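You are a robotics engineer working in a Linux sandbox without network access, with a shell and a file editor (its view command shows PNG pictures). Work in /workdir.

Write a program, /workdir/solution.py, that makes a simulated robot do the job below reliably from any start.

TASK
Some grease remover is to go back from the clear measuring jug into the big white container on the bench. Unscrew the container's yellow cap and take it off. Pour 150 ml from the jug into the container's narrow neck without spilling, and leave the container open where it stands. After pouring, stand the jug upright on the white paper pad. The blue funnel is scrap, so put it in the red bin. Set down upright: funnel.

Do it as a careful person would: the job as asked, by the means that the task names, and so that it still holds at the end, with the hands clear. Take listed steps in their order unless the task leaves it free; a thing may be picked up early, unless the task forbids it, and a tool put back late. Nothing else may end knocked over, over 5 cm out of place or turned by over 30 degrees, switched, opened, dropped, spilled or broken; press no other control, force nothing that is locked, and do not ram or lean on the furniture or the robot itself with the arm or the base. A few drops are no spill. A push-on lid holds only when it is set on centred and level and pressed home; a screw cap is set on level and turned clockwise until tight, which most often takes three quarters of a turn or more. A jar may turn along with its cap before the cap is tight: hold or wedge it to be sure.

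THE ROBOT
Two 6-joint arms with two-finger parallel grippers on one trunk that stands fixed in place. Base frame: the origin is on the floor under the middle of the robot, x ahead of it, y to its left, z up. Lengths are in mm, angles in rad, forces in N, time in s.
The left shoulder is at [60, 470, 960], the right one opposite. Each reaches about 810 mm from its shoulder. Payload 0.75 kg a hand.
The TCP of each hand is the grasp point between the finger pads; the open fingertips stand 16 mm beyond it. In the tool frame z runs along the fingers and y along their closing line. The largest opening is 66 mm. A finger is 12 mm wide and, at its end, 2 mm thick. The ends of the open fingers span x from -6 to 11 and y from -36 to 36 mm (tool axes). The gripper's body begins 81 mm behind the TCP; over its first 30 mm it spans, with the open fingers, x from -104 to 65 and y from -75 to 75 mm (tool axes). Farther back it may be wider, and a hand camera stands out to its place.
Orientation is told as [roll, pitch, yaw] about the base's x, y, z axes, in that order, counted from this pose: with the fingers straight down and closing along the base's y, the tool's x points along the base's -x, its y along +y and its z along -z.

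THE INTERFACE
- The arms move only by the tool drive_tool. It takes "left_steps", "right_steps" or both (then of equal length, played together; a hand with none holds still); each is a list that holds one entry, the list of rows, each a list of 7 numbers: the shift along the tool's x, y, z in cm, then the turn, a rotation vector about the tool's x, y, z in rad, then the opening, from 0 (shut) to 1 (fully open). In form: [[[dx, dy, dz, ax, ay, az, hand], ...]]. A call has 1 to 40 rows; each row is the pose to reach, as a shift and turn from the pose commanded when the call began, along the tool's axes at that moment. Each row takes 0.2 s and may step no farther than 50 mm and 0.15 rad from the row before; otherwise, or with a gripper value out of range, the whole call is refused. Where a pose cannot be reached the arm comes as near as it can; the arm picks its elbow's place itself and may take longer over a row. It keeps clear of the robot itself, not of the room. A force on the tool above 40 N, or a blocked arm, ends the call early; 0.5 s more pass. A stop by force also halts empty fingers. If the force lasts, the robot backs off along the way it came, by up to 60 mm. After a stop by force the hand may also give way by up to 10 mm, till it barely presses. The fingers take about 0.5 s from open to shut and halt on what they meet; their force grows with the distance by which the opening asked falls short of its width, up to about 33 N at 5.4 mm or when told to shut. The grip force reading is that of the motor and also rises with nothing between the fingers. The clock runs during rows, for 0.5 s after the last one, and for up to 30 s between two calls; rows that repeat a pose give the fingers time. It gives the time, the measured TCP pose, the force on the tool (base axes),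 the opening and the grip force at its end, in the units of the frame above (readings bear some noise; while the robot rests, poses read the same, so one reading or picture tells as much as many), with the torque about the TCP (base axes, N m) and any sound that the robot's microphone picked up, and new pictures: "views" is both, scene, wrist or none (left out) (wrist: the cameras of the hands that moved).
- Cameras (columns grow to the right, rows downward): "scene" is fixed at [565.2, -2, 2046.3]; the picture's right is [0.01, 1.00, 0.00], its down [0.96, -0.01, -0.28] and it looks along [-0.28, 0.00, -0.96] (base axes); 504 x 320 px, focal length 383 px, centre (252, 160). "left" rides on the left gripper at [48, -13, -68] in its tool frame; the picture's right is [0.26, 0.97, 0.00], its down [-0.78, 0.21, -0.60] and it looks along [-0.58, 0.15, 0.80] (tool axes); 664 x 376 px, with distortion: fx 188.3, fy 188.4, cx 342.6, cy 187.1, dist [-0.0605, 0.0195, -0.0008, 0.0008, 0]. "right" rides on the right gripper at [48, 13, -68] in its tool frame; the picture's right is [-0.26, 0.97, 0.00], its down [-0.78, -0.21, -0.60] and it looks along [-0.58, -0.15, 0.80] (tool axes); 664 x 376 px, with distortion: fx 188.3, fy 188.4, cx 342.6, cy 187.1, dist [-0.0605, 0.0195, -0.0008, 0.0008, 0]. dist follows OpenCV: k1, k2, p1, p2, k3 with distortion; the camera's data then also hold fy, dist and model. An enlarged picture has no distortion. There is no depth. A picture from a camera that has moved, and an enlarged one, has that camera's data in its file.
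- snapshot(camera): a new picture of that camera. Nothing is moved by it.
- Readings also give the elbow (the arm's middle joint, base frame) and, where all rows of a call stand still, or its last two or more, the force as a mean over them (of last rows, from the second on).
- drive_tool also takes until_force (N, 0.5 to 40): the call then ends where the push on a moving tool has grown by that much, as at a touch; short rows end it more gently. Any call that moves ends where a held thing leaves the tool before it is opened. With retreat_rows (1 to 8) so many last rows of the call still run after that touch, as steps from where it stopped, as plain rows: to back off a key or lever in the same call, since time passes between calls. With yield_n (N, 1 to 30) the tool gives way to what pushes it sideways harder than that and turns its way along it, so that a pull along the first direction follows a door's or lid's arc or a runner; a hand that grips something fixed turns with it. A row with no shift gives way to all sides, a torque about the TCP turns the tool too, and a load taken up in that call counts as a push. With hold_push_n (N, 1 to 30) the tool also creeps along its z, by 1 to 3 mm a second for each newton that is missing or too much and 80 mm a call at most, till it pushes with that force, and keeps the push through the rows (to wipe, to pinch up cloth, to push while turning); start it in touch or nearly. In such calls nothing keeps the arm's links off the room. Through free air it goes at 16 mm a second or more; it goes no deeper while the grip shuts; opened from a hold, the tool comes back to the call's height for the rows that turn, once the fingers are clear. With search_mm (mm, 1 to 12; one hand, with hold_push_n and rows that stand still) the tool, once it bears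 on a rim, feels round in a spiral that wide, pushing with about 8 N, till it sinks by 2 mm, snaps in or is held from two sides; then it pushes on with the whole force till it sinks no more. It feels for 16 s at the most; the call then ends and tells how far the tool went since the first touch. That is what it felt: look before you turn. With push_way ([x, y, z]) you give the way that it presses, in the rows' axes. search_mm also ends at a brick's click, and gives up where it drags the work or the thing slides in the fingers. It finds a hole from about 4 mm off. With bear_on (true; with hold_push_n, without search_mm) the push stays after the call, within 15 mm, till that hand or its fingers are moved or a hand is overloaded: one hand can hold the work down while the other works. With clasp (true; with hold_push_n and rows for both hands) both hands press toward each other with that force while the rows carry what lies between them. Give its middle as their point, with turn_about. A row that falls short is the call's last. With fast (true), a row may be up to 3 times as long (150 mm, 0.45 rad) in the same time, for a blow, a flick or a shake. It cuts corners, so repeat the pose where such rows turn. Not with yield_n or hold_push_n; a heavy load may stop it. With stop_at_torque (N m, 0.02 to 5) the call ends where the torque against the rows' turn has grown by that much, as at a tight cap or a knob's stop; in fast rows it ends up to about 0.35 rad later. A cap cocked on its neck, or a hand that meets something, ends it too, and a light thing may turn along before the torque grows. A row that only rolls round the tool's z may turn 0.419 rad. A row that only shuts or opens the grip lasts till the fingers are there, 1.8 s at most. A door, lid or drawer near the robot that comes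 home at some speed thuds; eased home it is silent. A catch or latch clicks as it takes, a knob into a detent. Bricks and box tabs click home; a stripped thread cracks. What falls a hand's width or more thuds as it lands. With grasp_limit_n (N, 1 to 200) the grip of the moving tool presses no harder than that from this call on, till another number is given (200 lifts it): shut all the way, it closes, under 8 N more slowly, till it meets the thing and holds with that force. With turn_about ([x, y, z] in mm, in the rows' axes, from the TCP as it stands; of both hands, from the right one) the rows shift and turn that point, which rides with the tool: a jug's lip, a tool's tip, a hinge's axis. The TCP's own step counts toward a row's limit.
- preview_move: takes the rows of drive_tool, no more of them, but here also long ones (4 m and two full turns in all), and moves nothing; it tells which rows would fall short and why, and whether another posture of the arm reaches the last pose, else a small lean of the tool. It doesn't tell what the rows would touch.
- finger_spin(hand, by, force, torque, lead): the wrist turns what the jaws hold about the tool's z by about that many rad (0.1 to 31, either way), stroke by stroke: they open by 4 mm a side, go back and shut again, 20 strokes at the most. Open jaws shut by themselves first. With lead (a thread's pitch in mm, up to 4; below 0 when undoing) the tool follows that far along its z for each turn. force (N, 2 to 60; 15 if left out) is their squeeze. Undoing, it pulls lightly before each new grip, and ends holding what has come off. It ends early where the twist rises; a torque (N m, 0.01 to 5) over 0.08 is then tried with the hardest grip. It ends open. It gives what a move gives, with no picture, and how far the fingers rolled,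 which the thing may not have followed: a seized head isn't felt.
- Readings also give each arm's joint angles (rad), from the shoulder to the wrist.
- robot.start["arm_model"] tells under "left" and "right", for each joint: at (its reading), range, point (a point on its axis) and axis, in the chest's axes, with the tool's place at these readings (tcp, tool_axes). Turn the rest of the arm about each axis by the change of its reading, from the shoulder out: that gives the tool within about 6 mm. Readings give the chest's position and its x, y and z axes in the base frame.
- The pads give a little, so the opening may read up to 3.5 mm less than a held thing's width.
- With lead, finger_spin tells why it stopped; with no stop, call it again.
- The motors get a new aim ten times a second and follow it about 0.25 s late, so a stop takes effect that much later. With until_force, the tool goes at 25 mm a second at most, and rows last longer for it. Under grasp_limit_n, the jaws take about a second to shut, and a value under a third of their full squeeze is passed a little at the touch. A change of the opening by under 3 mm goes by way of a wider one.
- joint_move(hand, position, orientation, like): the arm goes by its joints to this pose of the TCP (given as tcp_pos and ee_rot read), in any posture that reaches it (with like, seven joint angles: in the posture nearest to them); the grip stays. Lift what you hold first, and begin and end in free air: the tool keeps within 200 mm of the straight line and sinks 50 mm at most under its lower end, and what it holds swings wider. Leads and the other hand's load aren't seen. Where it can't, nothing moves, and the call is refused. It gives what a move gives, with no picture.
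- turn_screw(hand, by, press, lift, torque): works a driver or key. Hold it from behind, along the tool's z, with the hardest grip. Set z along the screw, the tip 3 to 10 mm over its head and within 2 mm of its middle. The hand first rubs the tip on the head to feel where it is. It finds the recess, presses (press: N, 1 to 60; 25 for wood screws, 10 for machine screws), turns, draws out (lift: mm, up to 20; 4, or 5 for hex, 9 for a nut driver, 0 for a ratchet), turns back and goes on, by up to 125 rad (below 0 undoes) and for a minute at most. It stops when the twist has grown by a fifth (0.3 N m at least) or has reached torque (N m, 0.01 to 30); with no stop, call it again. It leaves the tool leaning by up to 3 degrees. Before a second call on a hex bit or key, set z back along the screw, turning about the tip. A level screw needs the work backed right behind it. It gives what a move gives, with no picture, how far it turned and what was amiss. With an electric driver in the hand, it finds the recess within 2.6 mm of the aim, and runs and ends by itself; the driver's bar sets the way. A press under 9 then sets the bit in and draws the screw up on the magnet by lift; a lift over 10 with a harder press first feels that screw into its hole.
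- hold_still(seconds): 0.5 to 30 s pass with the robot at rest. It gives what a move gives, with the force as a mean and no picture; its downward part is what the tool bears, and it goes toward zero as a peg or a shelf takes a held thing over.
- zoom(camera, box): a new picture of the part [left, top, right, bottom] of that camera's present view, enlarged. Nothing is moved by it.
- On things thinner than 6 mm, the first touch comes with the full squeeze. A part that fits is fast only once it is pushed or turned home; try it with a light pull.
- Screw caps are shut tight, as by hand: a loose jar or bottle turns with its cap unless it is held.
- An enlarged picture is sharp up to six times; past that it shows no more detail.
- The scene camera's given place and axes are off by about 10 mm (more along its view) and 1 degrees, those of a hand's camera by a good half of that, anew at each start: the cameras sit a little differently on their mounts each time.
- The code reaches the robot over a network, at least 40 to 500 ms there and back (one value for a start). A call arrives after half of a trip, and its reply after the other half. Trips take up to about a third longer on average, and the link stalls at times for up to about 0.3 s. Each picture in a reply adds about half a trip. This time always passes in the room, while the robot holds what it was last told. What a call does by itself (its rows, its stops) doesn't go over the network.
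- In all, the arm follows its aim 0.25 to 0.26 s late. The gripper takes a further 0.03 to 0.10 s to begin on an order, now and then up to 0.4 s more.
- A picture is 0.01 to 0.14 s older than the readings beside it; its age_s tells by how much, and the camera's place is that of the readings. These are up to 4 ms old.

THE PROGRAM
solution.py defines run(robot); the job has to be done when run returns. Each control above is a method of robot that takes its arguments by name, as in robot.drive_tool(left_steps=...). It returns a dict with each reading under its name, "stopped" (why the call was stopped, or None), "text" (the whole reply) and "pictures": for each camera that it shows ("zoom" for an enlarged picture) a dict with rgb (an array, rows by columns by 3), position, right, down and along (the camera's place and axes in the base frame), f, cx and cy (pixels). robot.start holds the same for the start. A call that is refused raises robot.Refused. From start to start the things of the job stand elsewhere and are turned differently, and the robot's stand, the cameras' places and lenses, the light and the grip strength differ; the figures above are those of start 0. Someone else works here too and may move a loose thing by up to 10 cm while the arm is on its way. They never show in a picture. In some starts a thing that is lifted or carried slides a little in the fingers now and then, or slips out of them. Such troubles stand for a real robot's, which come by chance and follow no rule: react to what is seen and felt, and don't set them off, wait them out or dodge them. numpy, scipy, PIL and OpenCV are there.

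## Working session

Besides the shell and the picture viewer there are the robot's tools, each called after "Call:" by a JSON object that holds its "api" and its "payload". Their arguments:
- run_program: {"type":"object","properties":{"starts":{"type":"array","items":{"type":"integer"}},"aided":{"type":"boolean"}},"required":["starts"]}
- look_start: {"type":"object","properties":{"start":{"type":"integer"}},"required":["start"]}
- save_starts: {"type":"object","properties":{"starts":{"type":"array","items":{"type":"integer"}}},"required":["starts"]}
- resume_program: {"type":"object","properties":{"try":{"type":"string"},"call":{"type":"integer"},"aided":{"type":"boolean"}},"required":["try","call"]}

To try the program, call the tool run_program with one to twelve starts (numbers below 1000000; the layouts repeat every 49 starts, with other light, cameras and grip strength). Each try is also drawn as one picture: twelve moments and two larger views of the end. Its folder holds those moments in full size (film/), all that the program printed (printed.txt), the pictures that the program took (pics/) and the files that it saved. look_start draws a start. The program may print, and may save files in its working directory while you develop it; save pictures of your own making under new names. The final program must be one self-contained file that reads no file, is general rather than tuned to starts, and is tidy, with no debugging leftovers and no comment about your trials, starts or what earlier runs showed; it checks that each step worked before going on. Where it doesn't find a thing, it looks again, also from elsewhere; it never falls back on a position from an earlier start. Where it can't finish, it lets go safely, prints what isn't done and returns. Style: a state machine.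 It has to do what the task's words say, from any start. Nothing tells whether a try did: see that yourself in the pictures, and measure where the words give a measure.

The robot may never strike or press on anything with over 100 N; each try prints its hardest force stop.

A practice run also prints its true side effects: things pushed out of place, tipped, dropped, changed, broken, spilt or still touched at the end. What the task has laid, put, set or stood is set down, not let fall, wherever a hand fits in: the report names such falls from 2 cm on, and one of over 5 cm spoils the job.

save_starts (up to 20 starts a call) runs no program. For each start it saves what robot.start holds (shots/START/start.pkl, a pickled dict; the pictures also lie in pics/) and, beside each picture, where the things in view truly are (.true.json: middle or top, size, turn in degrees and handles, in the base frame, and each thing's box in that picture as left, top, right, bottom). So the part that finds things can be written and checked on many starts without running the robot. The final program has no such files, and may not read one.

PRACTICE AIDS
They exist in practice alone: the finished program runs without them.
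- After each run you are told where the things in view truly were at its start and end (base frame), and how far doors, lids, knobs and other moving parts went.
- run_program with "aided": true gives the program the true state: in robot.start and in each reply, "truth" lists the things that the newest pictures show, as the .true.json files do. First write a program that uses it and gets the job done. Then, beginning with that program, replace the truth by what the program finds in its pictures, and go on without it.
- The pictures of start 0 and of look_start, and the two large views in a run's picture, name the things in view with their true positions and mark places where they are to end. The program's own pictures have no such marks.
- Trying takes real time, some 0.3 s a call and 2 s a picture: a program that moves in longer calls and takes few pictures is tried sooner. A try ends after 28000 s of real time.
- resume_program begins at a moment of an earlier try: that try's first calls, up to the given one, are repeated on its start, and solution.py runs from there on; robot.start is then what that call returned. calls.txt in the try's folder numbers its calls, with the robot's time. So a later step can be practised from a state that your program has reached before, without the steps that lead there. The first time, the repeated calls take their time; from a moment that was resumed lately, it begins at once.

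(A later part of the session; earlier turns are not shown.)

View /workdir/runs/044_start82/film.png

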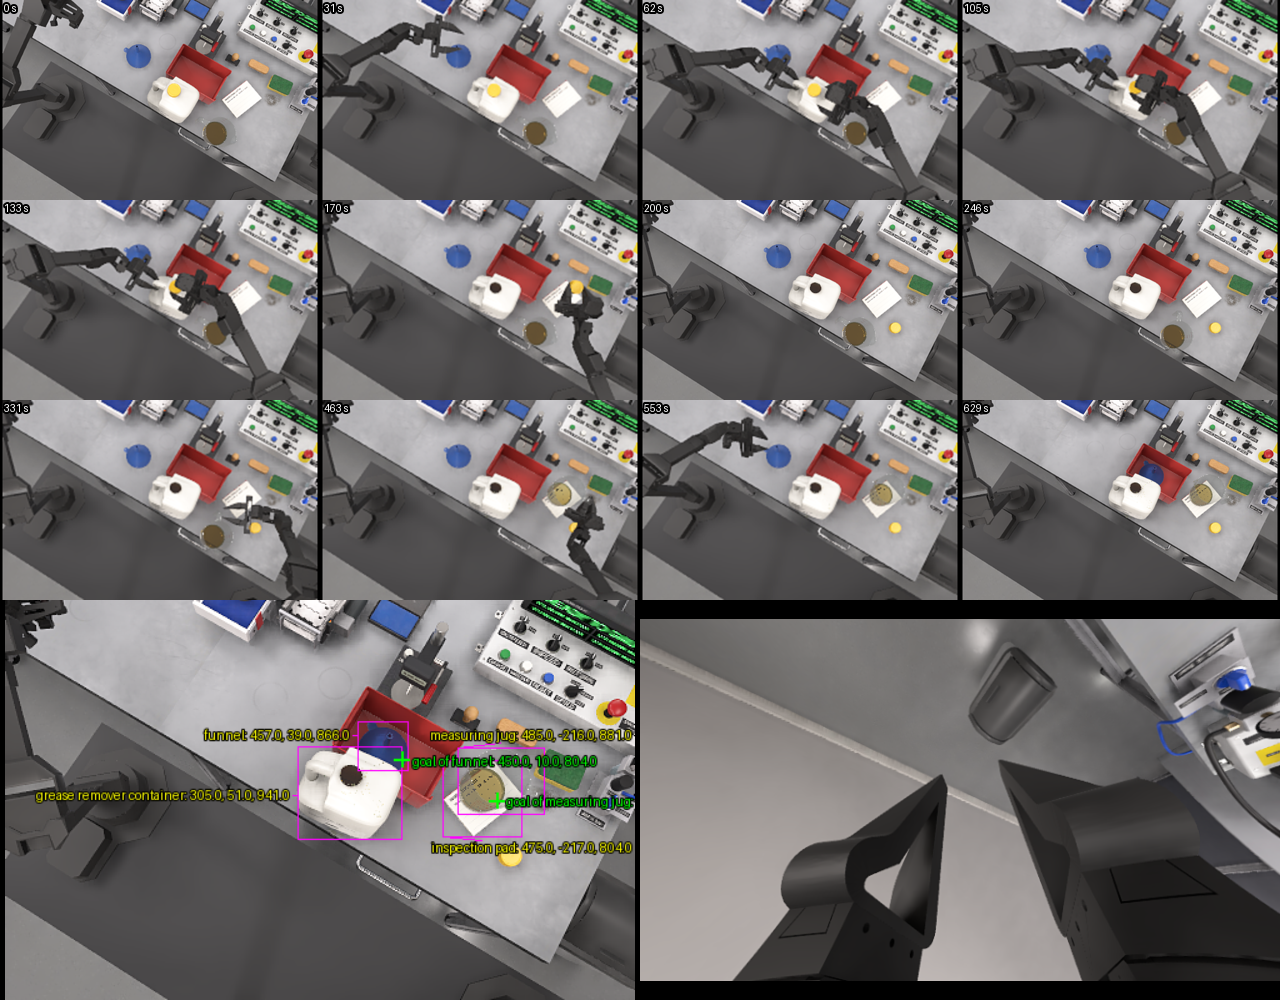

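```bash
cd /workdir; cat dev/build.sh; wc -l src/*; cat src/a_base.py src/b_jug.py
```

```text
#!/bin/bash
# build.sh final | build.sh dev [stop states] [max setbacks]
cd /workdir; cat src/*.py > solution.py
if [ "$1" != final ]; then cat dev/harness.py >> solution.py; echo "STOP_AT = '$2'.split(); MAX_SETBACKS = ${3:-99}; SKIP = '$4'.split()" >> solution.py; fi
python3 -m py_compile solution.py && wc -l solution.py; rm -rf __pycache__
  230 src/a_base.py
   67 src/b_jug.py
  173 src/c_vision.py
  219 src/d_things.py
  180 src/e_room.py
  241 src/f_plan.py
  171 src/g_arm.py
  112 src/h_eyes.py
  148 src/i_pour.py
  395 src/j_job.py
 1936 total
"""Pours 150 ml from the measuring jug back into the container, then puts the jug and the funnel away.

The overhead camera finds the things and the hand cameras refine each grasp, both by fitting outlines of known
shapes. One hand holds the container while the other unscrews the cap. The right hand pours while the left
hand's camera watches the neck, the lip and the liquid from the side. Lengths are in mm, angles in rad.
"""
import contextlib
import copy
import itertools
import math
from typing import NamedTuple

import cv2
import numpy as np
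from scipy.optimize import brentq
from scipy.spatial.transform import Rotation

AMOUNT = 150.0
BENCH = 800.0
CAP_SEAT, MOUTH_HEIGHT, PAD_TOP, BIN_FLOOR = 264.0, 266.0, 9.0, 4.0
UP = np.array([0.0, 0.0, 1.0])
OTHER = {"left": "right", "right": "left"}
RANDOM = np.random.default_rng(0)


class Setback(Exception):
    """A step did not work; the state machine looks again and tries anew."""


class NoWay(Setback):
    """No free way leads to a pose; nothing has moved."""


# ---------------------------------------------------------------- geometry

def unit(v):
    return np.asarray(v, float) / np.linalg.norm(v)


def rotz(a):
    c, s = math.cos(a), math.sin(a)
    return np.array([[c, -s, 0], [s, c, 0], [0, 0, 1.0]])


def roty(a):
    c, s = math.cos(a), math.sin(a)
    return np.array([[c, 0, s], [0, 1.0, 0], [-s, 0, c]])


def turn(vector):
    return cv2.Rodrigues(np.asarray(vector, float))[0]


def rotvec(R):
    return Rotation.from_matrix(R).as_rotvec()


def heading(a):
    return np.array([math.cos(a), math.sin(a), 0.0])


def wrap(a):
    return (a + math.pi) % (2 * math.pi) - math.pi


def pose(p, R=np.eye(3)):
    T = np.eye(4)
    T[:3, :3], T[:3, 3] = R, p
    return T


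def inverse(T):
    return pose(-T[:3, 3] @ T[:3, :3], T[:3, :3].T)


def carry(T, points):
    return np.asarray(points, float) @ T[:3, :3].T + T[:3, 3]


def yaw_of(T):
    return math.atan2(T[1, 0], T[0, 0])


def tilt_of(T):
    return math.acos(min(1.0, T[2, 2]))


def apart(A, B):
    return float(np.linalg.norm(A[:3, 3] - B[:3, 3]))


def twist(A, B):
    return float(np.linalg.norm(rotvec(A[:3, :3].T @ B[:3, :3])))


def shifted(T, by):
    return pose(T[:3, 3] + by, T[:3, :3])


def backed(T, distance):
    return shifted(T, -distance * T[:3, 2])


def swung(T, centre, vector):
    """T turned about a point by a rotation vector, both in the base frame."""
    R = turn(vector)
    return pose(centre + R @ (T[:3, 3] - centre), R @ T[:3, :3])


def moved(T, x, pivot):
    """T shifted by x[:3] and turned by x[3:6] about its own point pivot."""
    return shifted(swung(T, carry(T, pivot), x[3:6]), x[:3])


def blend(A, B, t):
    return pose(A[:3, 3] + t * (B[:3, 3] - A[:3, 3]), A[:3, :3] @ turn(t * rotvec(A[:3, :3].T @ B[:3, :3])))


def line(*corners):
    """Poses close together on straight lines through the corners."""
    poses = [corners[0]]
    for A, B in zip(corners, corners[1:]):
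        n = max(1, math.ceil(apart(A, B) / 25), math.ceil(twist(A, B) / 0.15))
        poses += [blend(A, B, (i + 1) / n) for i in range(n)]
    return poses


def ring(r, z, n=48):
    a = np.arange(n) * 2 * math.pi / n
    return np.stack([r * np.cos(a), r * np.sin(a), np.full(n, float(z))], 1)


def box(xs, ys, zs):
    return np.array([[x, y, z] for z in zs for x in xs for y in ys], float)


# ---------------------------------------------------------------- kinematics

R_DOWN = np.diag([-1.0, 1.0, -1.0])
SHOULDER = {"left": np.array([60.0, 470.0, 960.0]), "right": np.array([60.0, -470.0, 960.0])}
MIRROR = {"left": np.array([-1.0, 1, 1, -1, 1, -1]), "right": np.ones(6)}
UPPER, FORE, HAND, CRANK = 305.9, 300.0, 199.7, 0.196
Q_LO = np.array([-3.054, -1.815, 0.035, -3.054, -1.832, -3.054])
Q_HI = np.array([3.054, 1.221, 3.106, 3.054, 2.199, 3.054])
PARK = np.array([-0.7, -0.45, 1.7, 0.0, 1.7, 0.0])
LENS = {"left": np.array([48.0, -13.0, -68.0]), "right": np.array([48.0, 13.0, -68.0])}


def tool(p, azimuth, dip):
    """Fingers that point along azimuth and dip below the level, close level and have the camera underneath."""
    return pose(p, rotz(azimuth) @ roty(dip - math.pi / 2) @ R_DOWN)


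def gaze(side, eye, target, aside=0.0):
    """The tool's pose that has its camera at eye and the target in the picture, clear of the fingers."""
    d = unit(target - eye)
    R = tool(eye, math.atan2(d[1], d[0]) + aside, 0.2 - math.asin(d[2]))[:3, :3]
    return pose(eye - R @ LENS[side], R)


def hinges(angles, i, j):
    R = np.tile(np.eye(3), (len(angles), 1, 1))
    R[:, i, i] = R[:, j, j] = np.cos(angles)
    R[:, j, i], R[:, i, j] = np.sin(angles), -np.sin(angles)
    return R


def chain(side, Q):
    """Elbows, wrists and tool poses for rows of joint angles."""
    q = (np.atleast_2d(Q) * MIRROR[side]).T
    base = hinges(q[0], 0, 1)
    elbow = SHOULDER[side] + (base @ hinges(q[1] + CRANK, 2, 0))[:, :, 2] * UPPER
    fore = base @ hinges(q[1] + q[2], 2, 0)
    wrist = elbow + fore[:, :, 2] * FORE
    T = np.tile(np.eye(4), (len(wrist), 1, 1))
    T[:, :3, :3] = fore @ hinges(q[3], 0, 1) @ hinges(q[4], 2, 0) @ hinges(q[5], 0, 1)
    T[:, :3, 3] = wrist + T[:, :3, 2] * HAND
    return elbow, wrist, T


def outreach(Q):
    """How far the wrist stays from the upright axis of the shoulder, near which the arm loses its way."""
    return (UPPER * np.sin(Q[:, 1] + CRANK) + FORE * np.sin(Q[:, 1] + Q[:, 2])).min()


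def fk(side, q):
    return chain(side, q)[2][0]


def ik(side, T):
    w = T[:3, 3] - T[:3, 2] * HAND - SHOULDER[side]
    c = (w @ w - UPPER ** 2 - FORE ** 2) / (2 * UPPER * FORE)
    if abs(c) > 0.99:
        return []
    bend = math.acos(c)
    q0 = math.atan2(w[1], w[0])
    q1 = math.atan2(math.hypot(w[0], w[1]), w[2]) - math.atan2(FORE * math.sin(bend), UPPER + FORE * c) - CRANK
    W = (rotz(q0) @ roty(q1 + bend + CRANK)).T @ T[:3, :3]
    both = (np.array([q0, q1, bend + CRANK, math.atan2(s * W[1, 2], s * W[0, 2]), s * math.acos(max(-1, min(1, W[2, 2]))),
                      math.atan2(s * W[2, 1], -s * W[2, 0])]) * MIRROR[side] for s in (1, -1))
    return [q for q in both if np.all(q > Q_LO + 0.04) and np.all(q < Q_HI - 0.04)]


def trace(side, poses, near):
    """Joint angles along the poses, each in the posture nearest to the one before; None if out of reach."""
    Q = []
    for T in poses:
        options = ik(side, T)
        if not options:
            return None
        near = min(options, key=lambda q: np.abs(q - near).sum())
        Q.append(near)
    return np.array(Q)


def traces(side, poses):
    """The joint paths along the poses, one for each posture of the wrist."""
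    return [Q for Q in (trace(side, poses, q) for q in ik(side, poses[0])) if Q is not None]


def resampled(side, Q, stride, swing):
    """The joint path in even steps, none of which takes the tool farther than stride or a joint than swing."""
    fine = np.vstack([np.linspace(a, b, int(np.abs(b - a).max() / 0.04) + 2)[:-1] for a, b in zip(Q, Q[1:])] + [Q[-1]])
    T = chain(side, fine)[2]
    spin = np.linalg.norm(np.diff(T[:, :3, :3], axis=0), axis=(1, 2)) / math.sqrt(2)
    size = np.max([np.linalg.norm(np.diff(T[:, :3, 3], axis=0), axis=1) / stride, spin / swing,
                   (np.abs(np.diff(fine, axis=0)) / np.maximum(swing, [0, 0, 0, 0.11, 0, 0.11])).max(1)], axis=0)
    s = np.append(0, np.cumsum(size + 1e-9))
    even = np.linspace(0, s[-1], math.ceil(s[-1]) + 1)
    return np.stack([np.interp(even, s, joint) for joint in fine.T], 1)


# ---------------------------------------------------------------- the jug and its liquid

JUG_LIP = np.array([-70.0, 0.0, 144.0])
JUG_MIDDLE = np.array([0.0, 0.0, 70.0])
JUG_FLOOR, RISE_PER_ML = 4.6, 0.13
MARK_HEIGHTS = (37.7, 52.8, 67.3, 81.4, 95.1, 108.4, 121.3)


def jug_wall(z):
    return 50.1 + 0.067 * z


def jug_rim(n=96):
    a = np.linspace(-math.pi, math.pi, n, endpoint=False)
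    spout = np.exp(-(a / math.radians(17.5)) ** 2)
    r = 58.6 + 11.4 * spout
    return np.stack([-r * np.cos(a), r * np.sin(a), 144.5 - 0.5 * spout], 1)


def jug_marks():
    """For each mark of the scale four points along it, then a short stroke across its end."""
    points = []
    for k, z in enumerate(MARK_HEIGHTS):
        first, last = -110.5, -100.5 if k % 2 else -93.0
        a = np.radians([*np.linspace(first + 1, last - 1, 4), first, first])
        h = z + np.array([0, 0, 0, 0, -0.3, 0.3])
        points.append(np.stack([jug_wall(h) * np.cos(a), jug_wall(h) * np.sin(a), h], 1))
    return np.vstack(points)


JUG = np.vstack([jug_rim(), ring(jug_wall(1.5), 1.5), ring(jug_wall(110), 110), jug_marks()])
SLICES = np.linspace(JUG_FLOOR, 144, 141)[:-1] + (144 - JUG_FLOOR) / 280


def volume(level, slope):
    """Millilitres below a surface that cuts the jug's axis at level and rises by slope toward the spout."""
    r = 48.3 + 0.0635 * SLICES
    d = np.clip((SLICES - level) / (max(slope, 0.02) * r), -1, 1)
    return (r * r * (np.arccos(d) - d * np.sqrt(1 - d * d))).sum() * (144 - JUG_FLOOR) / 140e3


def brim_volume(tilt):
    return volume(JUG_LIP[2] + (JUG_LIP[0] + 1) * math.tan(tilt), math.tan(tilt))


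def brim_tilt(ml):
    return brentq(lambda tilt: brim_volume(tilt) - np.clip(ml, 20, 900), 0.2, 1.45)


def liquid(ml, up, n=64):
    """The corners of the liquid in the jug's frame: a ring on the floor, then the ring of the surface."""
    g = np.array([up[0], up[1], 0.0]) / up[2]
    level = brentq(lambda z: volume(z, np.linalg.norm(g)) - max(ml, 5), -600, 300, xtol=1e-6)
    e = ring(1, 0, n)
    room = level - JUG_FLOOR - 48.3 * (e @ g)
    low = e * 48.3 + UP * JUG_FLOOR
    top = low + np.clip(room / (1 + 0.058 * (e @ g)), 0, 139)[:, None] * (e * 0.058 + UP)
    dry = np.minimum(room, 0)[:, None] * g / max(g @ g, 1e-9)
    return np.vstack([low + dry, top + dry])


def pour_pose(lip, azimuth, tilt):
    """The jug's pose with its lip at that place, pouring toward azimuth."""
    R = rotz(azimuth + math.pi) @ roty(-tilt)
    return pose(np.array(lip, float) - R @ JUG_LIP, R)
```

```bash
cd /workdir; cat src/c_vision.py src/d_things.py
```

```text
# ---------------------------------------------------------------- pictures and outline fitting

def camera_pose(picture):
    u, _, vt = np.linalg.svd(np.array([picture["right"], picture["down"], picture["along"]], float).T)
    return pose(picture["position"], u @ vt)


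def grey_gains(rgb):
    """Gains that take the camera's colour cast out of what is nearly grey."""
    px = rgb.reshape(-1, 3).astype(np.float32)
    px = px[(px.min(1) > 60) & (px.max(1) < 240) & (np.ptp(px, axis=1) < 0.25 * px.max(1))]
    return np.median(px[:, 1:2] / px, axis=0) if len(px) else np.ones(3, np.float32)


def sample(image, uv):
    uv = np.asarray(uv, np.float32) - 0.5
    return cv2.remap(image, uv[..., 0], uv[..., 1], cv2.INTER_LINEAR, borderMode=cv2.BORDER_REPLICATE)


class View:
    """A picture taken from the camera pose T, with its feature maps."""

    def __init__(self, picture, T, gains):
        self.p, self.R = T[:3, 3], T[:3, :3]
        self.f = np.array([picture["f"], picture.get("fy", picture["f"])], float)
        self.c = np.array([picture["cx"], picture["cy"]], float)
        self.dist = np.array(picture.get("dist", np.zeros(5)), float)
        self.size = np.array(picture["rgb"].shape[1::-1])
        self.image = cv2.GaussianBlur(picture["rgb"].astype(np.float32), (0, 0), 0.6) * gains
        self.maps = {}

    def project(self, points):
        X = (np.asarray(points, float) - self.p) @ self.R
        x = X[..., :2] / np.maximum(X[..., 2:], 5)
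        if self.dist.any():
            r2 = np.minimum((x ** 2).sum(-1, keepdims=True), 6)
            x = x * (1 + self.dist[0] * r2 + self.dist[1] * r2 ** 2)
        return x * self.f + self.c

    def inside(self, uv):
        return np.all((uv > 2) & (uv < self.size - 2), axis=-1)

    def map(self, kind):
        if kind not in self.maps:
            r, g, b = cv2.split(self.image)
            total = (r + g + b) / 3 + 25
            recipes = {
                "yellow": lambda: np.clip((np.minimum(r, g) - b) / total / 0.45, 0, 1),
                "brown": lambda: np.clip((r / 2 + g / 2 - b) / total / 0.2, -0.2, 1),
                "liquid": lambda: 0.35 * self.map("brown") - 0.9 * np.log(b + 25),
                "blue": lambda: np.clip((b - r) / total / 0.5, 0, 1),
                "red": lambda: np.clip((r - np.maximum(g, b)) / total / 0.5, 0, 1),
                "tick": lambda: np.clip((r - g) / total / 0.25, -0.3, 1),
                "tick end": lambda: self.map("tick"),
                "glint": lambda: np.clip(total - cv2.medianBlur(total, 5), 0, 20) / 12,
                "white": lambda: np.log(np.minimum(np.minimum(r, g), b) + 25) * 2,
                "dark": lambda: -np.log(total) * 2,
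                "edge": lambda: self.image,
                "faint": lambda: self.image,
            }
            self.maps[kind] = recipes[kind]().astype(np.float32)
        return self.maps[kind]


def hull(uv, first=0):
    """The convex outline of picture points, as pairs of their numbers."""
    i = cv2.convexHull(uv.astype(np.float32), returnPoints=False)[:, 0] + first
    return np.stack([i, np.roll(i, -1)], 1)


def strand(n, first=0, closed=False):
    i = np.arange(n) + first
    return np.stack([i, np.roll(i, -1)], 1)[:n if closed else n - 1]


def within(c, outline, margin=-0.7):
    d = np.roll(outline, -1, axis=0) - outline
    n = np.stack([d[:, 1], -d[:, 0]], 1) / (np.linalg.norm(d, axis=1)[:, None] + 1e-9)
    return (c @ n.T - (outline * n).sum(1)).max(1) < margin


def probes(uv, segments, spacing=3.0):
    """Points spread evenly over the segments: the segment of each, its share of the way along, and its normal."""
    d = uv[segments[:, 1]] - uv[segments[:, 0]]
    size = np.linalg.norm(d, axis=1) + 1e-9
    end = np.cumsum(size)
    count = int(np.clip(end[-1] / spacing, min(len(segments), 12), 160))
    s = (np.arange(count) + 0.5) * end[-1] / count
    k = np.searchsorted(end, s)
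    return segments[k], (1 - (end[k] - s) / size[k])[:, None], np.stack([d[k, 1], -d[k, 0]], 1) / size[k, None]


def feel(view, kind, c, n, reach):
    """Looks along the normals n from the points c for a feature; gives its offset and how clear it is."""
    blur = max(1.0, reach / 5)
    o = np.arange(-reach - 3 * blur, reach + 3 * blur + 0.01, 0.5)
    along = np.stack([-n[:, 1], n[:, 0]], 1)
    across = o[None, :, None] * n[:, None]
    profile = sum(sample(view.map(kind), (c + k * along)[:, None] + across) for k in (-2, -1, 0, 1, 2)) / 5
    k = np.arange(-int(6 * blur), int(6 * blur) + 1) * 0.5 / blur
    if kind in ("tick", "glint"):
        kernel = (1 - (k / 1.4) ** 2) * np.exp(-(k / 1.4) ** 2 / 2)
        kernel = kernel - kernel.mean()
        kernel = kernel / kernel[kernel > 0].sum() * 2 * blur ** 0.5
    else:
        kernel = -k * np.exp(-k ** 2 / 2)
        kernel = kernel / kernel[kernel > 0].sum()
    response = cv2.filter2D(profile, -1, kernel[None].astype(np.float32), borderType=cv2.BORDER_REPLICATE)
    if kind == "tick end":
        response = 2 * np.abs(response)
    if kind in ("edge", "faint"):
        response = np.linalg.norm(response, axis=2) / (profile.mean((1, 2))[:, None] + 25) * (2.5 if kind == "edge" else 5)
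    before, here, after, o = response[:, :-2], response[:, 1:-1], response[:, 2:], o[1:-1]
    strength = np.minimum(here, 0.6 + 0.1 * here) * ((here >= before) & (here >= after) & (np.abs(o) <= reach))
    peak = np.arange(len(c)), (strength * np.exp(-(o / reach) ** 2 / 2)).argmax(1)
    bend = np.maximum(2 * here - before - after, 1e-6)[peak]
    return o[peak[1]] + 0.25 * np.clip((after - before)[peak] / bend, -1, 1), np.clip(strength[peak] / 0.15 - 0.5, 0, 1)


def fit(view, model, x0, spread, reaches, start=None, covers=()):
    """Varies x till the curves of the model lie on the picture's features; x0 and spread are the prior.

    The model is (points(x), curves(uv, reach), weights); covers are outlines of what stands in front.
    Gives the weighted share of the curves that was found, and x.
    """
    points, curves, weights = model
    x0, spread = np.array(x0, float), np.array(spread, float)
    x = np.array(x0 if start is None else start, float)
    free = np.flatnonzero(spread > 0)
    for reach in reaches:
        uv = view.project(points(x))
        parts = []
        for name, kind, segments, *fronts in curves(uv, reach):
            if len(segments):
                seg, t, n = probes(uv, segments)
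                c = uv[seg[:, 0]] * (1 - t) + uv[seg[:, 1]] * t
                shown = np.all([view.inside(c)] + [~within(c, o) for o in fronts] + [~within(c, o, 3) for o in covers], axis=0)
                if shown.any():
                    seg, t, n, c = seg[shown], t[shown], n[shown], c[shown]
                    offset, clear = feel(view, kind, c, n, reach)
                    share = np.full(len(c), 1 / max(len(c), 0.4 * len(shown)))
                    parts.append((seg, t, n, (c * n).sum(1) + offset, clear, share, np.full(len(c), name)))
        if not parts:
            return 0.0, x
        seg, t, n, goal, clear, share, names = (np.concatenate(a) for a in zip(*parts))

        def at(p):
            q = view.project(points(p))
            return ((q[seg[:, 0]] * (1 - t) + q[seg[:, 1]] * t) * n).sum(1)

        now = at(x)
        J = np.stack([(at(x + 1e-3 * np.diag(spread)[i]) - now) / 1e-3 for i in free], 1)
        step = np.zeros(len(free))
        for _ in range(6):
            miss = goal - now - J @ step
            w = clear / (1 + (miss / max(0.6, reach / 4)) ** 2) * min(1.0, 100 / len(miss)) / max(0.5, reach / 5) ** 2
            step = np.linalg.solve(J.T @ (J * w[:, None]) + np.eye(len(free)), J.T @ (w * (goal - now)) - (x - x0)[free] / spread[free])
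        x[free] += step * spread[free]
    found = share * clear * (np.abs(goal - at(x)) < 1.3)
    return sum(w * found[names == name].sum() for name, w in weights.items()) / sum(weights.values()), x


def best_fit(view, model, x0, spread, tries, reaches=(24, 16, 10, 6, 4, 3, 2), covers=()):
    """The best of several fits that begin at scattered values, and of some more that begin round the best of those."""
    def merit(found):
        return found[0] - 0.008 * np.sum(((found[1] - x0) / np.maximum(spread, 1e-6)) ** 2)

    scatter = RANDOM.normal(size=(tries, len(x0))) * spread * np.linspace(0, 1, tries)[:, None] ** 0.5
    first = max((fit(view, model, x0, spread, reaches, x0 + s, covers) for s in scatter), key=merit)
    more = [fit(view, model, x0, spread, reaches[-6:], first[1] + 0.4 * s, covers) for s in scatter[::-1][:tries // 2]]
    return max([first] + more, key=merit)


# ---------------------------------------------------------------- the shapes of the things

def rounded(half_x, half_y, r, z, front=np.inf):
    """A rectangle with round corners, cut off at x = front."""
    a = (np.arange(4)[:, None] + np.linspace(0, 1, 6)) * math.pi / 2
    signs = np.array([[1, 1], [-1, 1], [-1, -1], [1, -1]])[:, None]
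    xy = (np.stack([np.cos(a), np.sin(a)], -1) * r + signs * [half_x - r, half_y - r]).reshape(-1, 2)
    return np.column_stack([np.minimum(xy[:, 0], front), xy[:, 1], np.full(24, float(z))])


def ball(centre, r):
    return np.vstack([ring(math.cos(a), math.sin(a), 12) for a in (-0.9, -0.45, 0, 0.45, 0.9)] + [UP, -UP]) * r + centre


def octagon(y, across):
    """A part of an arm's base on the robot's stand."""
    return carry(pose([60, y, 839], rotz(math.pi / 8)), ring(across / 2 / math.cos(math.pi / 8), 0, 8))


class Shape:
    """Convex parts and lines in a thing's own frame, whose origin lies at its foot, on its axis.

    Each part is (name, feature, points, form, weight). The forms are "solid" (an outline that other solid
    parts may hide), "clear" (an outline that nothing hides), "loop" and "line".
    """

    def __init__(self, *parts):
        self.parts = parts
        self.points = np.vstack([part[2] for part in parts])
        self.first = np.cumsum([0] + [len(part[2]) for part in parts])
        self.weights = {part[0]: part[4] for part in parts}
        self.afloat = np.concatenate([np.full(len(part[2]), part[0] == "level") for part in parts])[:, None] * UP * RISE_PER_ML

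    def curves(self, uv, reach):
        lines = [hull(uv[k:k + len(points)], k) if form in ("solid", "clear") else strand(len(points), k, form == "loop")
                 for (_, _, points, form, _), k in zip(self.parts, self.first)]
        solids = [s for s, part in zip(lines, self.parts) if part[3] == "solid"]
        return [(name, kind, s, *(uv[o[:, 0]] for o in solids if o is not s and form == "solid"))
                for s, (name, kind, _, form, _) in zip(lines, self.parts)]


CAP = np.vstack([ring(23.6, 0), ring(23.6, 20), ring(22.2, 22)])
CANISTER = (
    ("belly", "edge", np.vstack([rounded(92, 64, 34, 20), rounded(92, 64, 34, 127)]), "solid", 0.5),
    ("chest", "edge", np.vstack([rounded(92, 64, 34, 127, 25.5), rounded(92, 64, 34, 216, 25.5),
                                 rounded(81, 53, 30, 230, 25.5), rounded(58, 30, 20, 244, 25.5)]), "solid", 0.5),
    ("step", "faint", np.array([[25.5, -62, 221], [26.5, -40, 242], [33.5, -20, 245],
                                [33.5, 20, 245], [26.5, 40, 242], [25.5, 62, 221]]), "line", 0.5),
    ("bar", "faint", np.vstack([ball([77, 0, 140], 12), ball([77, 0, 222], 12)]), "clear", 0.3),
    ("bow", "faint", np.vstack([ball([45, 0, 232], 11.5), ball([71, 0, 230], 11.5)]), "clear", 0.5))
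HANDLE = (("bow", "faint", box((58, 90), (-10.3, 10.3), (140,)), "clear", 0.7),
          ("bar", "faint", box((89.5, 98.5), (-10.3, 10.3), (37, 133)), "clear", 0.7))
BIN_FOOT, BIN_TOP = box((-69.5, 69.5), (-113, 111), (0,)), box((-72.5, 72.5), (-113, 113), (122.5,))
BIN = np.vstack([BIN_FOOT, BIN_TOP])
SHAPES = {
    "container": Shape(("cap", "yellow", CAP + UP * CAP_SEAT, "clear", 1), *CANISTER),
    "open container": Shape(("mouth", "dark", ring(20.8, MOUTH_HEIGHT), "clear", 1), *CANISTER),
    "container's end": Shape(("cap", "yellow", CAP + UP * CAP_SEAT, "clear", 1), *CANISTER[:2], (*CANISTER[3][:4], 1)),
    "container's top": Shape(("mouth", "faint", ring(21, MOUTH_HEIGHT), "loop", 1),
                             ("neck", "white", np.vstack([ring(21, MOUTH_HEIGHT), ring(21.5, 252)]), "solid", 1),
                             ("shoulder", "white", np.vstack([rounded(92, 63, 34, 127, 25.5), rounded(92, 63, 34, 217, 25.5),
                                                              rounded(82, 53, 30, 226, 25.5), ring(21.5, 247)]), "solid", 1)),
    "cap": Shape(("cap", "yellow", CAP, "clear", 1)),
    "jug": Shape(("level", "edge", ring(50.3, JUG_FLOOR), "loop", 1), ("rim", "glint", jug_rim(), "loop", 1.5),
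                 ("wall", "faint", np.vstack([ring(50, 1), ring(58.6, 144)]), "clear", 0.5), *HANDLE),
    "pad": Shape(("sheet", "white", box((-74, 74), (-52.5, 52.5), (PAD_TOP,)), "clear", 1)),
    "funnel": Shape(("cone", "blue", np.vstack([ring(57.5, 0), ring(57.5, 4.2), ring(8.3, 67, 12)]), "solid", 1),
                    ("tab", "blue", np.vstack([ring(11.4, 1, 16) + [66.5, 0, 0], box((50,), (-11.4, 11.4), (1,))]), "solid", 0.5),
                    ("spout", "edge", np.vstack([ring(8.3, 67, 12), ring(4.5, 123, 12)]), "clear", 0.3)),
    "bin": Shape(("tray", "red", np.vstack([BIN_FOOT, box((-71.3, 71.3), (-114, 112), (74,))]), "solid", 1),
                 ("back", "red", BIN[BIN[:, 1] > 0], "solid", 0.7), ("near side", "red", BIN[BIN[:, 0] < 0], "solid", 0.5),
                 ("far side", "red", BIN[BIN[:, 0] > 0], "solid", 0.5), ("rim", "faint", BIN_TOP[[0, 1, 3, 2]], "line", 0.6)),
}
STAND = Shape(("plate", "dark", box((-240, 178), (-602, 602), (775, 830)), "clear", 1),
              ("mast", "white", ring(43.5, 838) + [-205, 0, 0], "clear", 0.3),
              ("left foot", "white", octagon(470, 201)[[0, 7, 6, 5, 4]], "line", 0.3),
              ("left post", "dark", octagon(470, 121)[[0, 7, 6, 5]], "line", 0.3),
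              ("right foot", "white", octagon(-470, 201)[[3, 2, 1, 0, 7]], "line", 0.3),
              ("right post", "dark", octagon(-470, 121)[[2, 1, 0, 7]], "line", 0.3))
NECK = np.vstack([ring(21, 0), ring(21.3, -8)])
FINGER = np.array([[2.5, 30.9, 11.2], [2.5, 32.9, 11.2], [11.4, 30.9, 11.4], [11.2, 32.9, 11.3],
                   [-8.6, 33.8, -20], [-7, 44.2, -20], [18.2, 33, -20], [18, 46.6, -21]])


def fingers(width):
    """The ends of both fingers in the tool's frame."""
    one = FINGER - [0, 33 - width / 2, 0]
    return np.array([one, one * [1, -1, 1]])


def finger_model(T):
    def curves(uv, reach):
        outlines = {k: hull(uv[k:k + 8], k) for k in (0, 8)}
        return [(k, "dark", outline[(outline < k + 4).any(1)]) for k, outline in outlines.items()]
    return lambda x: carry(T @ moved(np.eye(4), x, LENS["left"]), np.vstack(fingers(66))), curves, {0: 1, 8: 1}


def shape_model(name, T, pivot):
    shape = SHAPES[name]
    return lambda x: carry(moved(T, x, pivot), shape.points + shape.afloat * x[6]), shape.curves, shape.weights


def neck_model(T):
    def curves(uv, reach):
        side = hull(uv)
        return [("mouth", "edge", strand(48, 0, True)), ("sides", "edge", side[(side < 48).sum(1) == 1])]
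    return lambda x: carry(moved(T, x, np.zeros(3)), NECK), curves, {"mouth": 1, "sides": 0.5}


def jug_model(J, eye, up=None):
    """The jug seen from the side; x[6] is what it holds.

    Without up it stands on the level and is seen from higher up, where the liquid's far edge and the handle show well.
    """
    handle = Shape(*HANDLE)
    low = len(JUG)
    marks = 192 + 6 * np.arange(7)[:, None]
    near = ring(1, 0, 64) @ unit(carry(inverse(J), eye) * [1, 1, 0]) > 0.17
    weights = {"liquid": 1, "level": 1, "rim": 1, "marks": 1, "ends": 0.3, "wall": 1, "far": 0.3}
    if up is None:
        weights.update(handle.weights, liquid=2.5, level=0.3, far=0)

    def points(x):
        K = moved(J, x, JUG_MIDDLE)
        return carry(K, np.vstack([JUG, liquid(x[6], UP if up is None else up @ K[:3, :3]), handle.points]))

    def curves(uv, reach):
        surface = strand(64, low + 64, True)
        body, wall = hull(uv[low:low + 128], low), hull(uv[96:192], 96)
        found = [(10, "rim", "glint", strand(96, 0, True)), (10, "marks", "tick", (marks[:, None] + strand(4)).reshape(-1, 2)),
                 (6, "ends", "tick end", marks + [4, 5]), (4, "wall", "edge", wall[(wall < 144).any(1)])]
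        if up is None:
            found += [(99, "liquid", "liquid", body), (4, "level", "glint", surface[near])]
            found += [(6, name, kind, s + low + 128) for name, kind, s in handle.curves(uv[low + 128:], reach)]
        else:
            found += [(99, "liquid", "liquid", body[(body < low + 64).any(1)]), (4, "far", "edge", surface[~near]),
                      (99, "level", "liquid", surface[near & np.roll(near, -1)])]
        return [curve for widest, *curve in found if reach <= widest]
    return points, curves, weights


class Look(NamedTuple):
    """How a thing shows from above: a patch of one colour at some height, and where on the bench to seek it."""
    colour: str
    height: float
    inner: float
    outer: float
    frame: float
    area: tuple
    yaws: np.ndarray
    good: float


ALL_ROUND = np.radians(np.arange(0, 360, 12))
LOOKS = {
    "container": Look("yellow", 282, 20, 28, 130, (160, 560, -220, 280), ALL_ROUND, 0.45),
    "open container": Look("dark", MOUTH_HEIGHT, 15, 26, 130, (160, 560, -220, 280), ALL_ROUND, 0.45),
    "cap": Look("yellow", 20, 20, 28, 70, (160, 700, -560, 560), np.zeros(1), 0.5),
    "jug": Look("brown", 30, 48, 62, 135, (170, 760, -620, 60), ALL_ROUND, 0.46),
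    "pad": Look("white", PAD_TOP, 45, 88, 120, (250, 760, -620, 0), ALL_ROUND[:15], 0.66),
    "funnel": Look("blue", 15, 50, 70, 100, (170, 690, -200, 540), ALL_ROUND, 0.42),
    "bin": Look("red", 60, 80, 140, 170, (300, 740, -200, 240), np.radians([-12, 0, 12]), 0.36),
}


def disc(radius, size):
    return (np.hypot(*np.mgrid[-size:size + 1, -size:size + 1]) <= radius).astype(np.float32)


def spots(view, name, count):
    """The likeliest places of a thing: patches of its colour and size that stand out from what is round them."""
    look = LOOKS[name]
    x, y = np.meshgrid(np.arange(40.0, 880, 4), np.arange(-760.0, 700, 4), indexing="ij")
    grid = np.stack([x, y, np.full(x.shape, BENCH + look.height)], -1)
    uv = view.project(grid)
    flat = sample(view.map(look.colour), uv)
    size = int(look.outer / 4) + 3
    middle, rest = disc(look.inner / 4, size), disc(size, size) - disc(look.outer / 4, size)
    sector = np.floor(np.arctan2(*np.mgrid[-size:size + 1, -size:size + 1]) * 4 / math.pi) % 8

    def by_sectors(image, band):
        return np.sort([cv2.filter2D(image, -1, band * (sector == k) / band[sector == k].sum()) for k in range(8)], axis=0)

    around = by_sectors(flat, rest)[-2] if look.colour in ("white", "dark") else cv2.filter2D(flat, -1, rest / rest.sum())
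    score = cv2.filter2D(flat, -1, middle / middle.sum()) - around
    if name == "container":
        score += cv2.filter2D(sample(view.map("white"), uv), -1, rest / rest.sum())
    if name == "jug":  # a liquid that mirrors the light is pale, but still has a sharp round edge and is plain around
        edges = np.minimum(np.hypot(*np.gradient(sample(view.map("liquid"), uv))), 0.12)
        score += 12 * (by_sectors(edges, disc(14, size) - disc(11, size))[1] - by_sectors(edges, rest)[3])
    x0, x1, y0, y1 = look.area
    score[~((x > x0) & (x < x1) & (y > y0) & (y < y1) & view.inside(uv))] = -np.inf
    found = []
    while len(found) < count and np.isfinite(score.max()):
        found.append(grid.reshape(-1, 3)[score.argmax()])
        score[np.linalg.norm(grid - found[-1], axis=-1) < 70] = -np.inf
    return [pose(p - UP * look.height) for p in found]


def locate(view, name, guess, yaws, covers, ml):
    """Fits a thing near the guessed pose, at the same height and tilt; a jug holds about ml. Gives the score and the pose."""
    shape, look = SHAPES[name], LOOKS[name]
    base, anchor = guess[:3, 3], carry(guess, UP * look.height)
    ray = unit(anchor - view.p)

    def points(x):
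        return (shape.points + shape.afloat * x[4]) @ (rotz(x[3]) @ guess[:3, :3]).T + base + [x[0], x[1], 0] + ray * x[2]

    def attempt(near, yaw, reaches):
        x0, spread = [*near[:2], 0, yaw, ml], [15, 15, 8, 0.15, 30 * shape.afloat.any()]
        return fit(view, (points, shape.curves, shape.weights), x0, spread, reaches, covers=covers)

    scatter = RANDOM.normal(0, look.inner / 3, (30 + 50 * shape.afloat.any(), 2))
    first = max((attempt(x, yaws[k % len(yaws)], (16, 10, 5, 3)) for k, x in enumerate(scatter)), key=lambda a: a[0])[1]
    score, x = max((attempt(first, yaw, (10, 6, 4, 3, 2)) for yaw in (*yaws, first[3])), key=lambda a: a[0])
    sight = anchor + [x[0], x[1], 0] + ray * x[2] - view.p
    return score, pose(base + view.p + sight * (anchor[2] - view.p[2]) / sight[2] - anchor, rotz(x[3]) @ guess[:3, :3])
```

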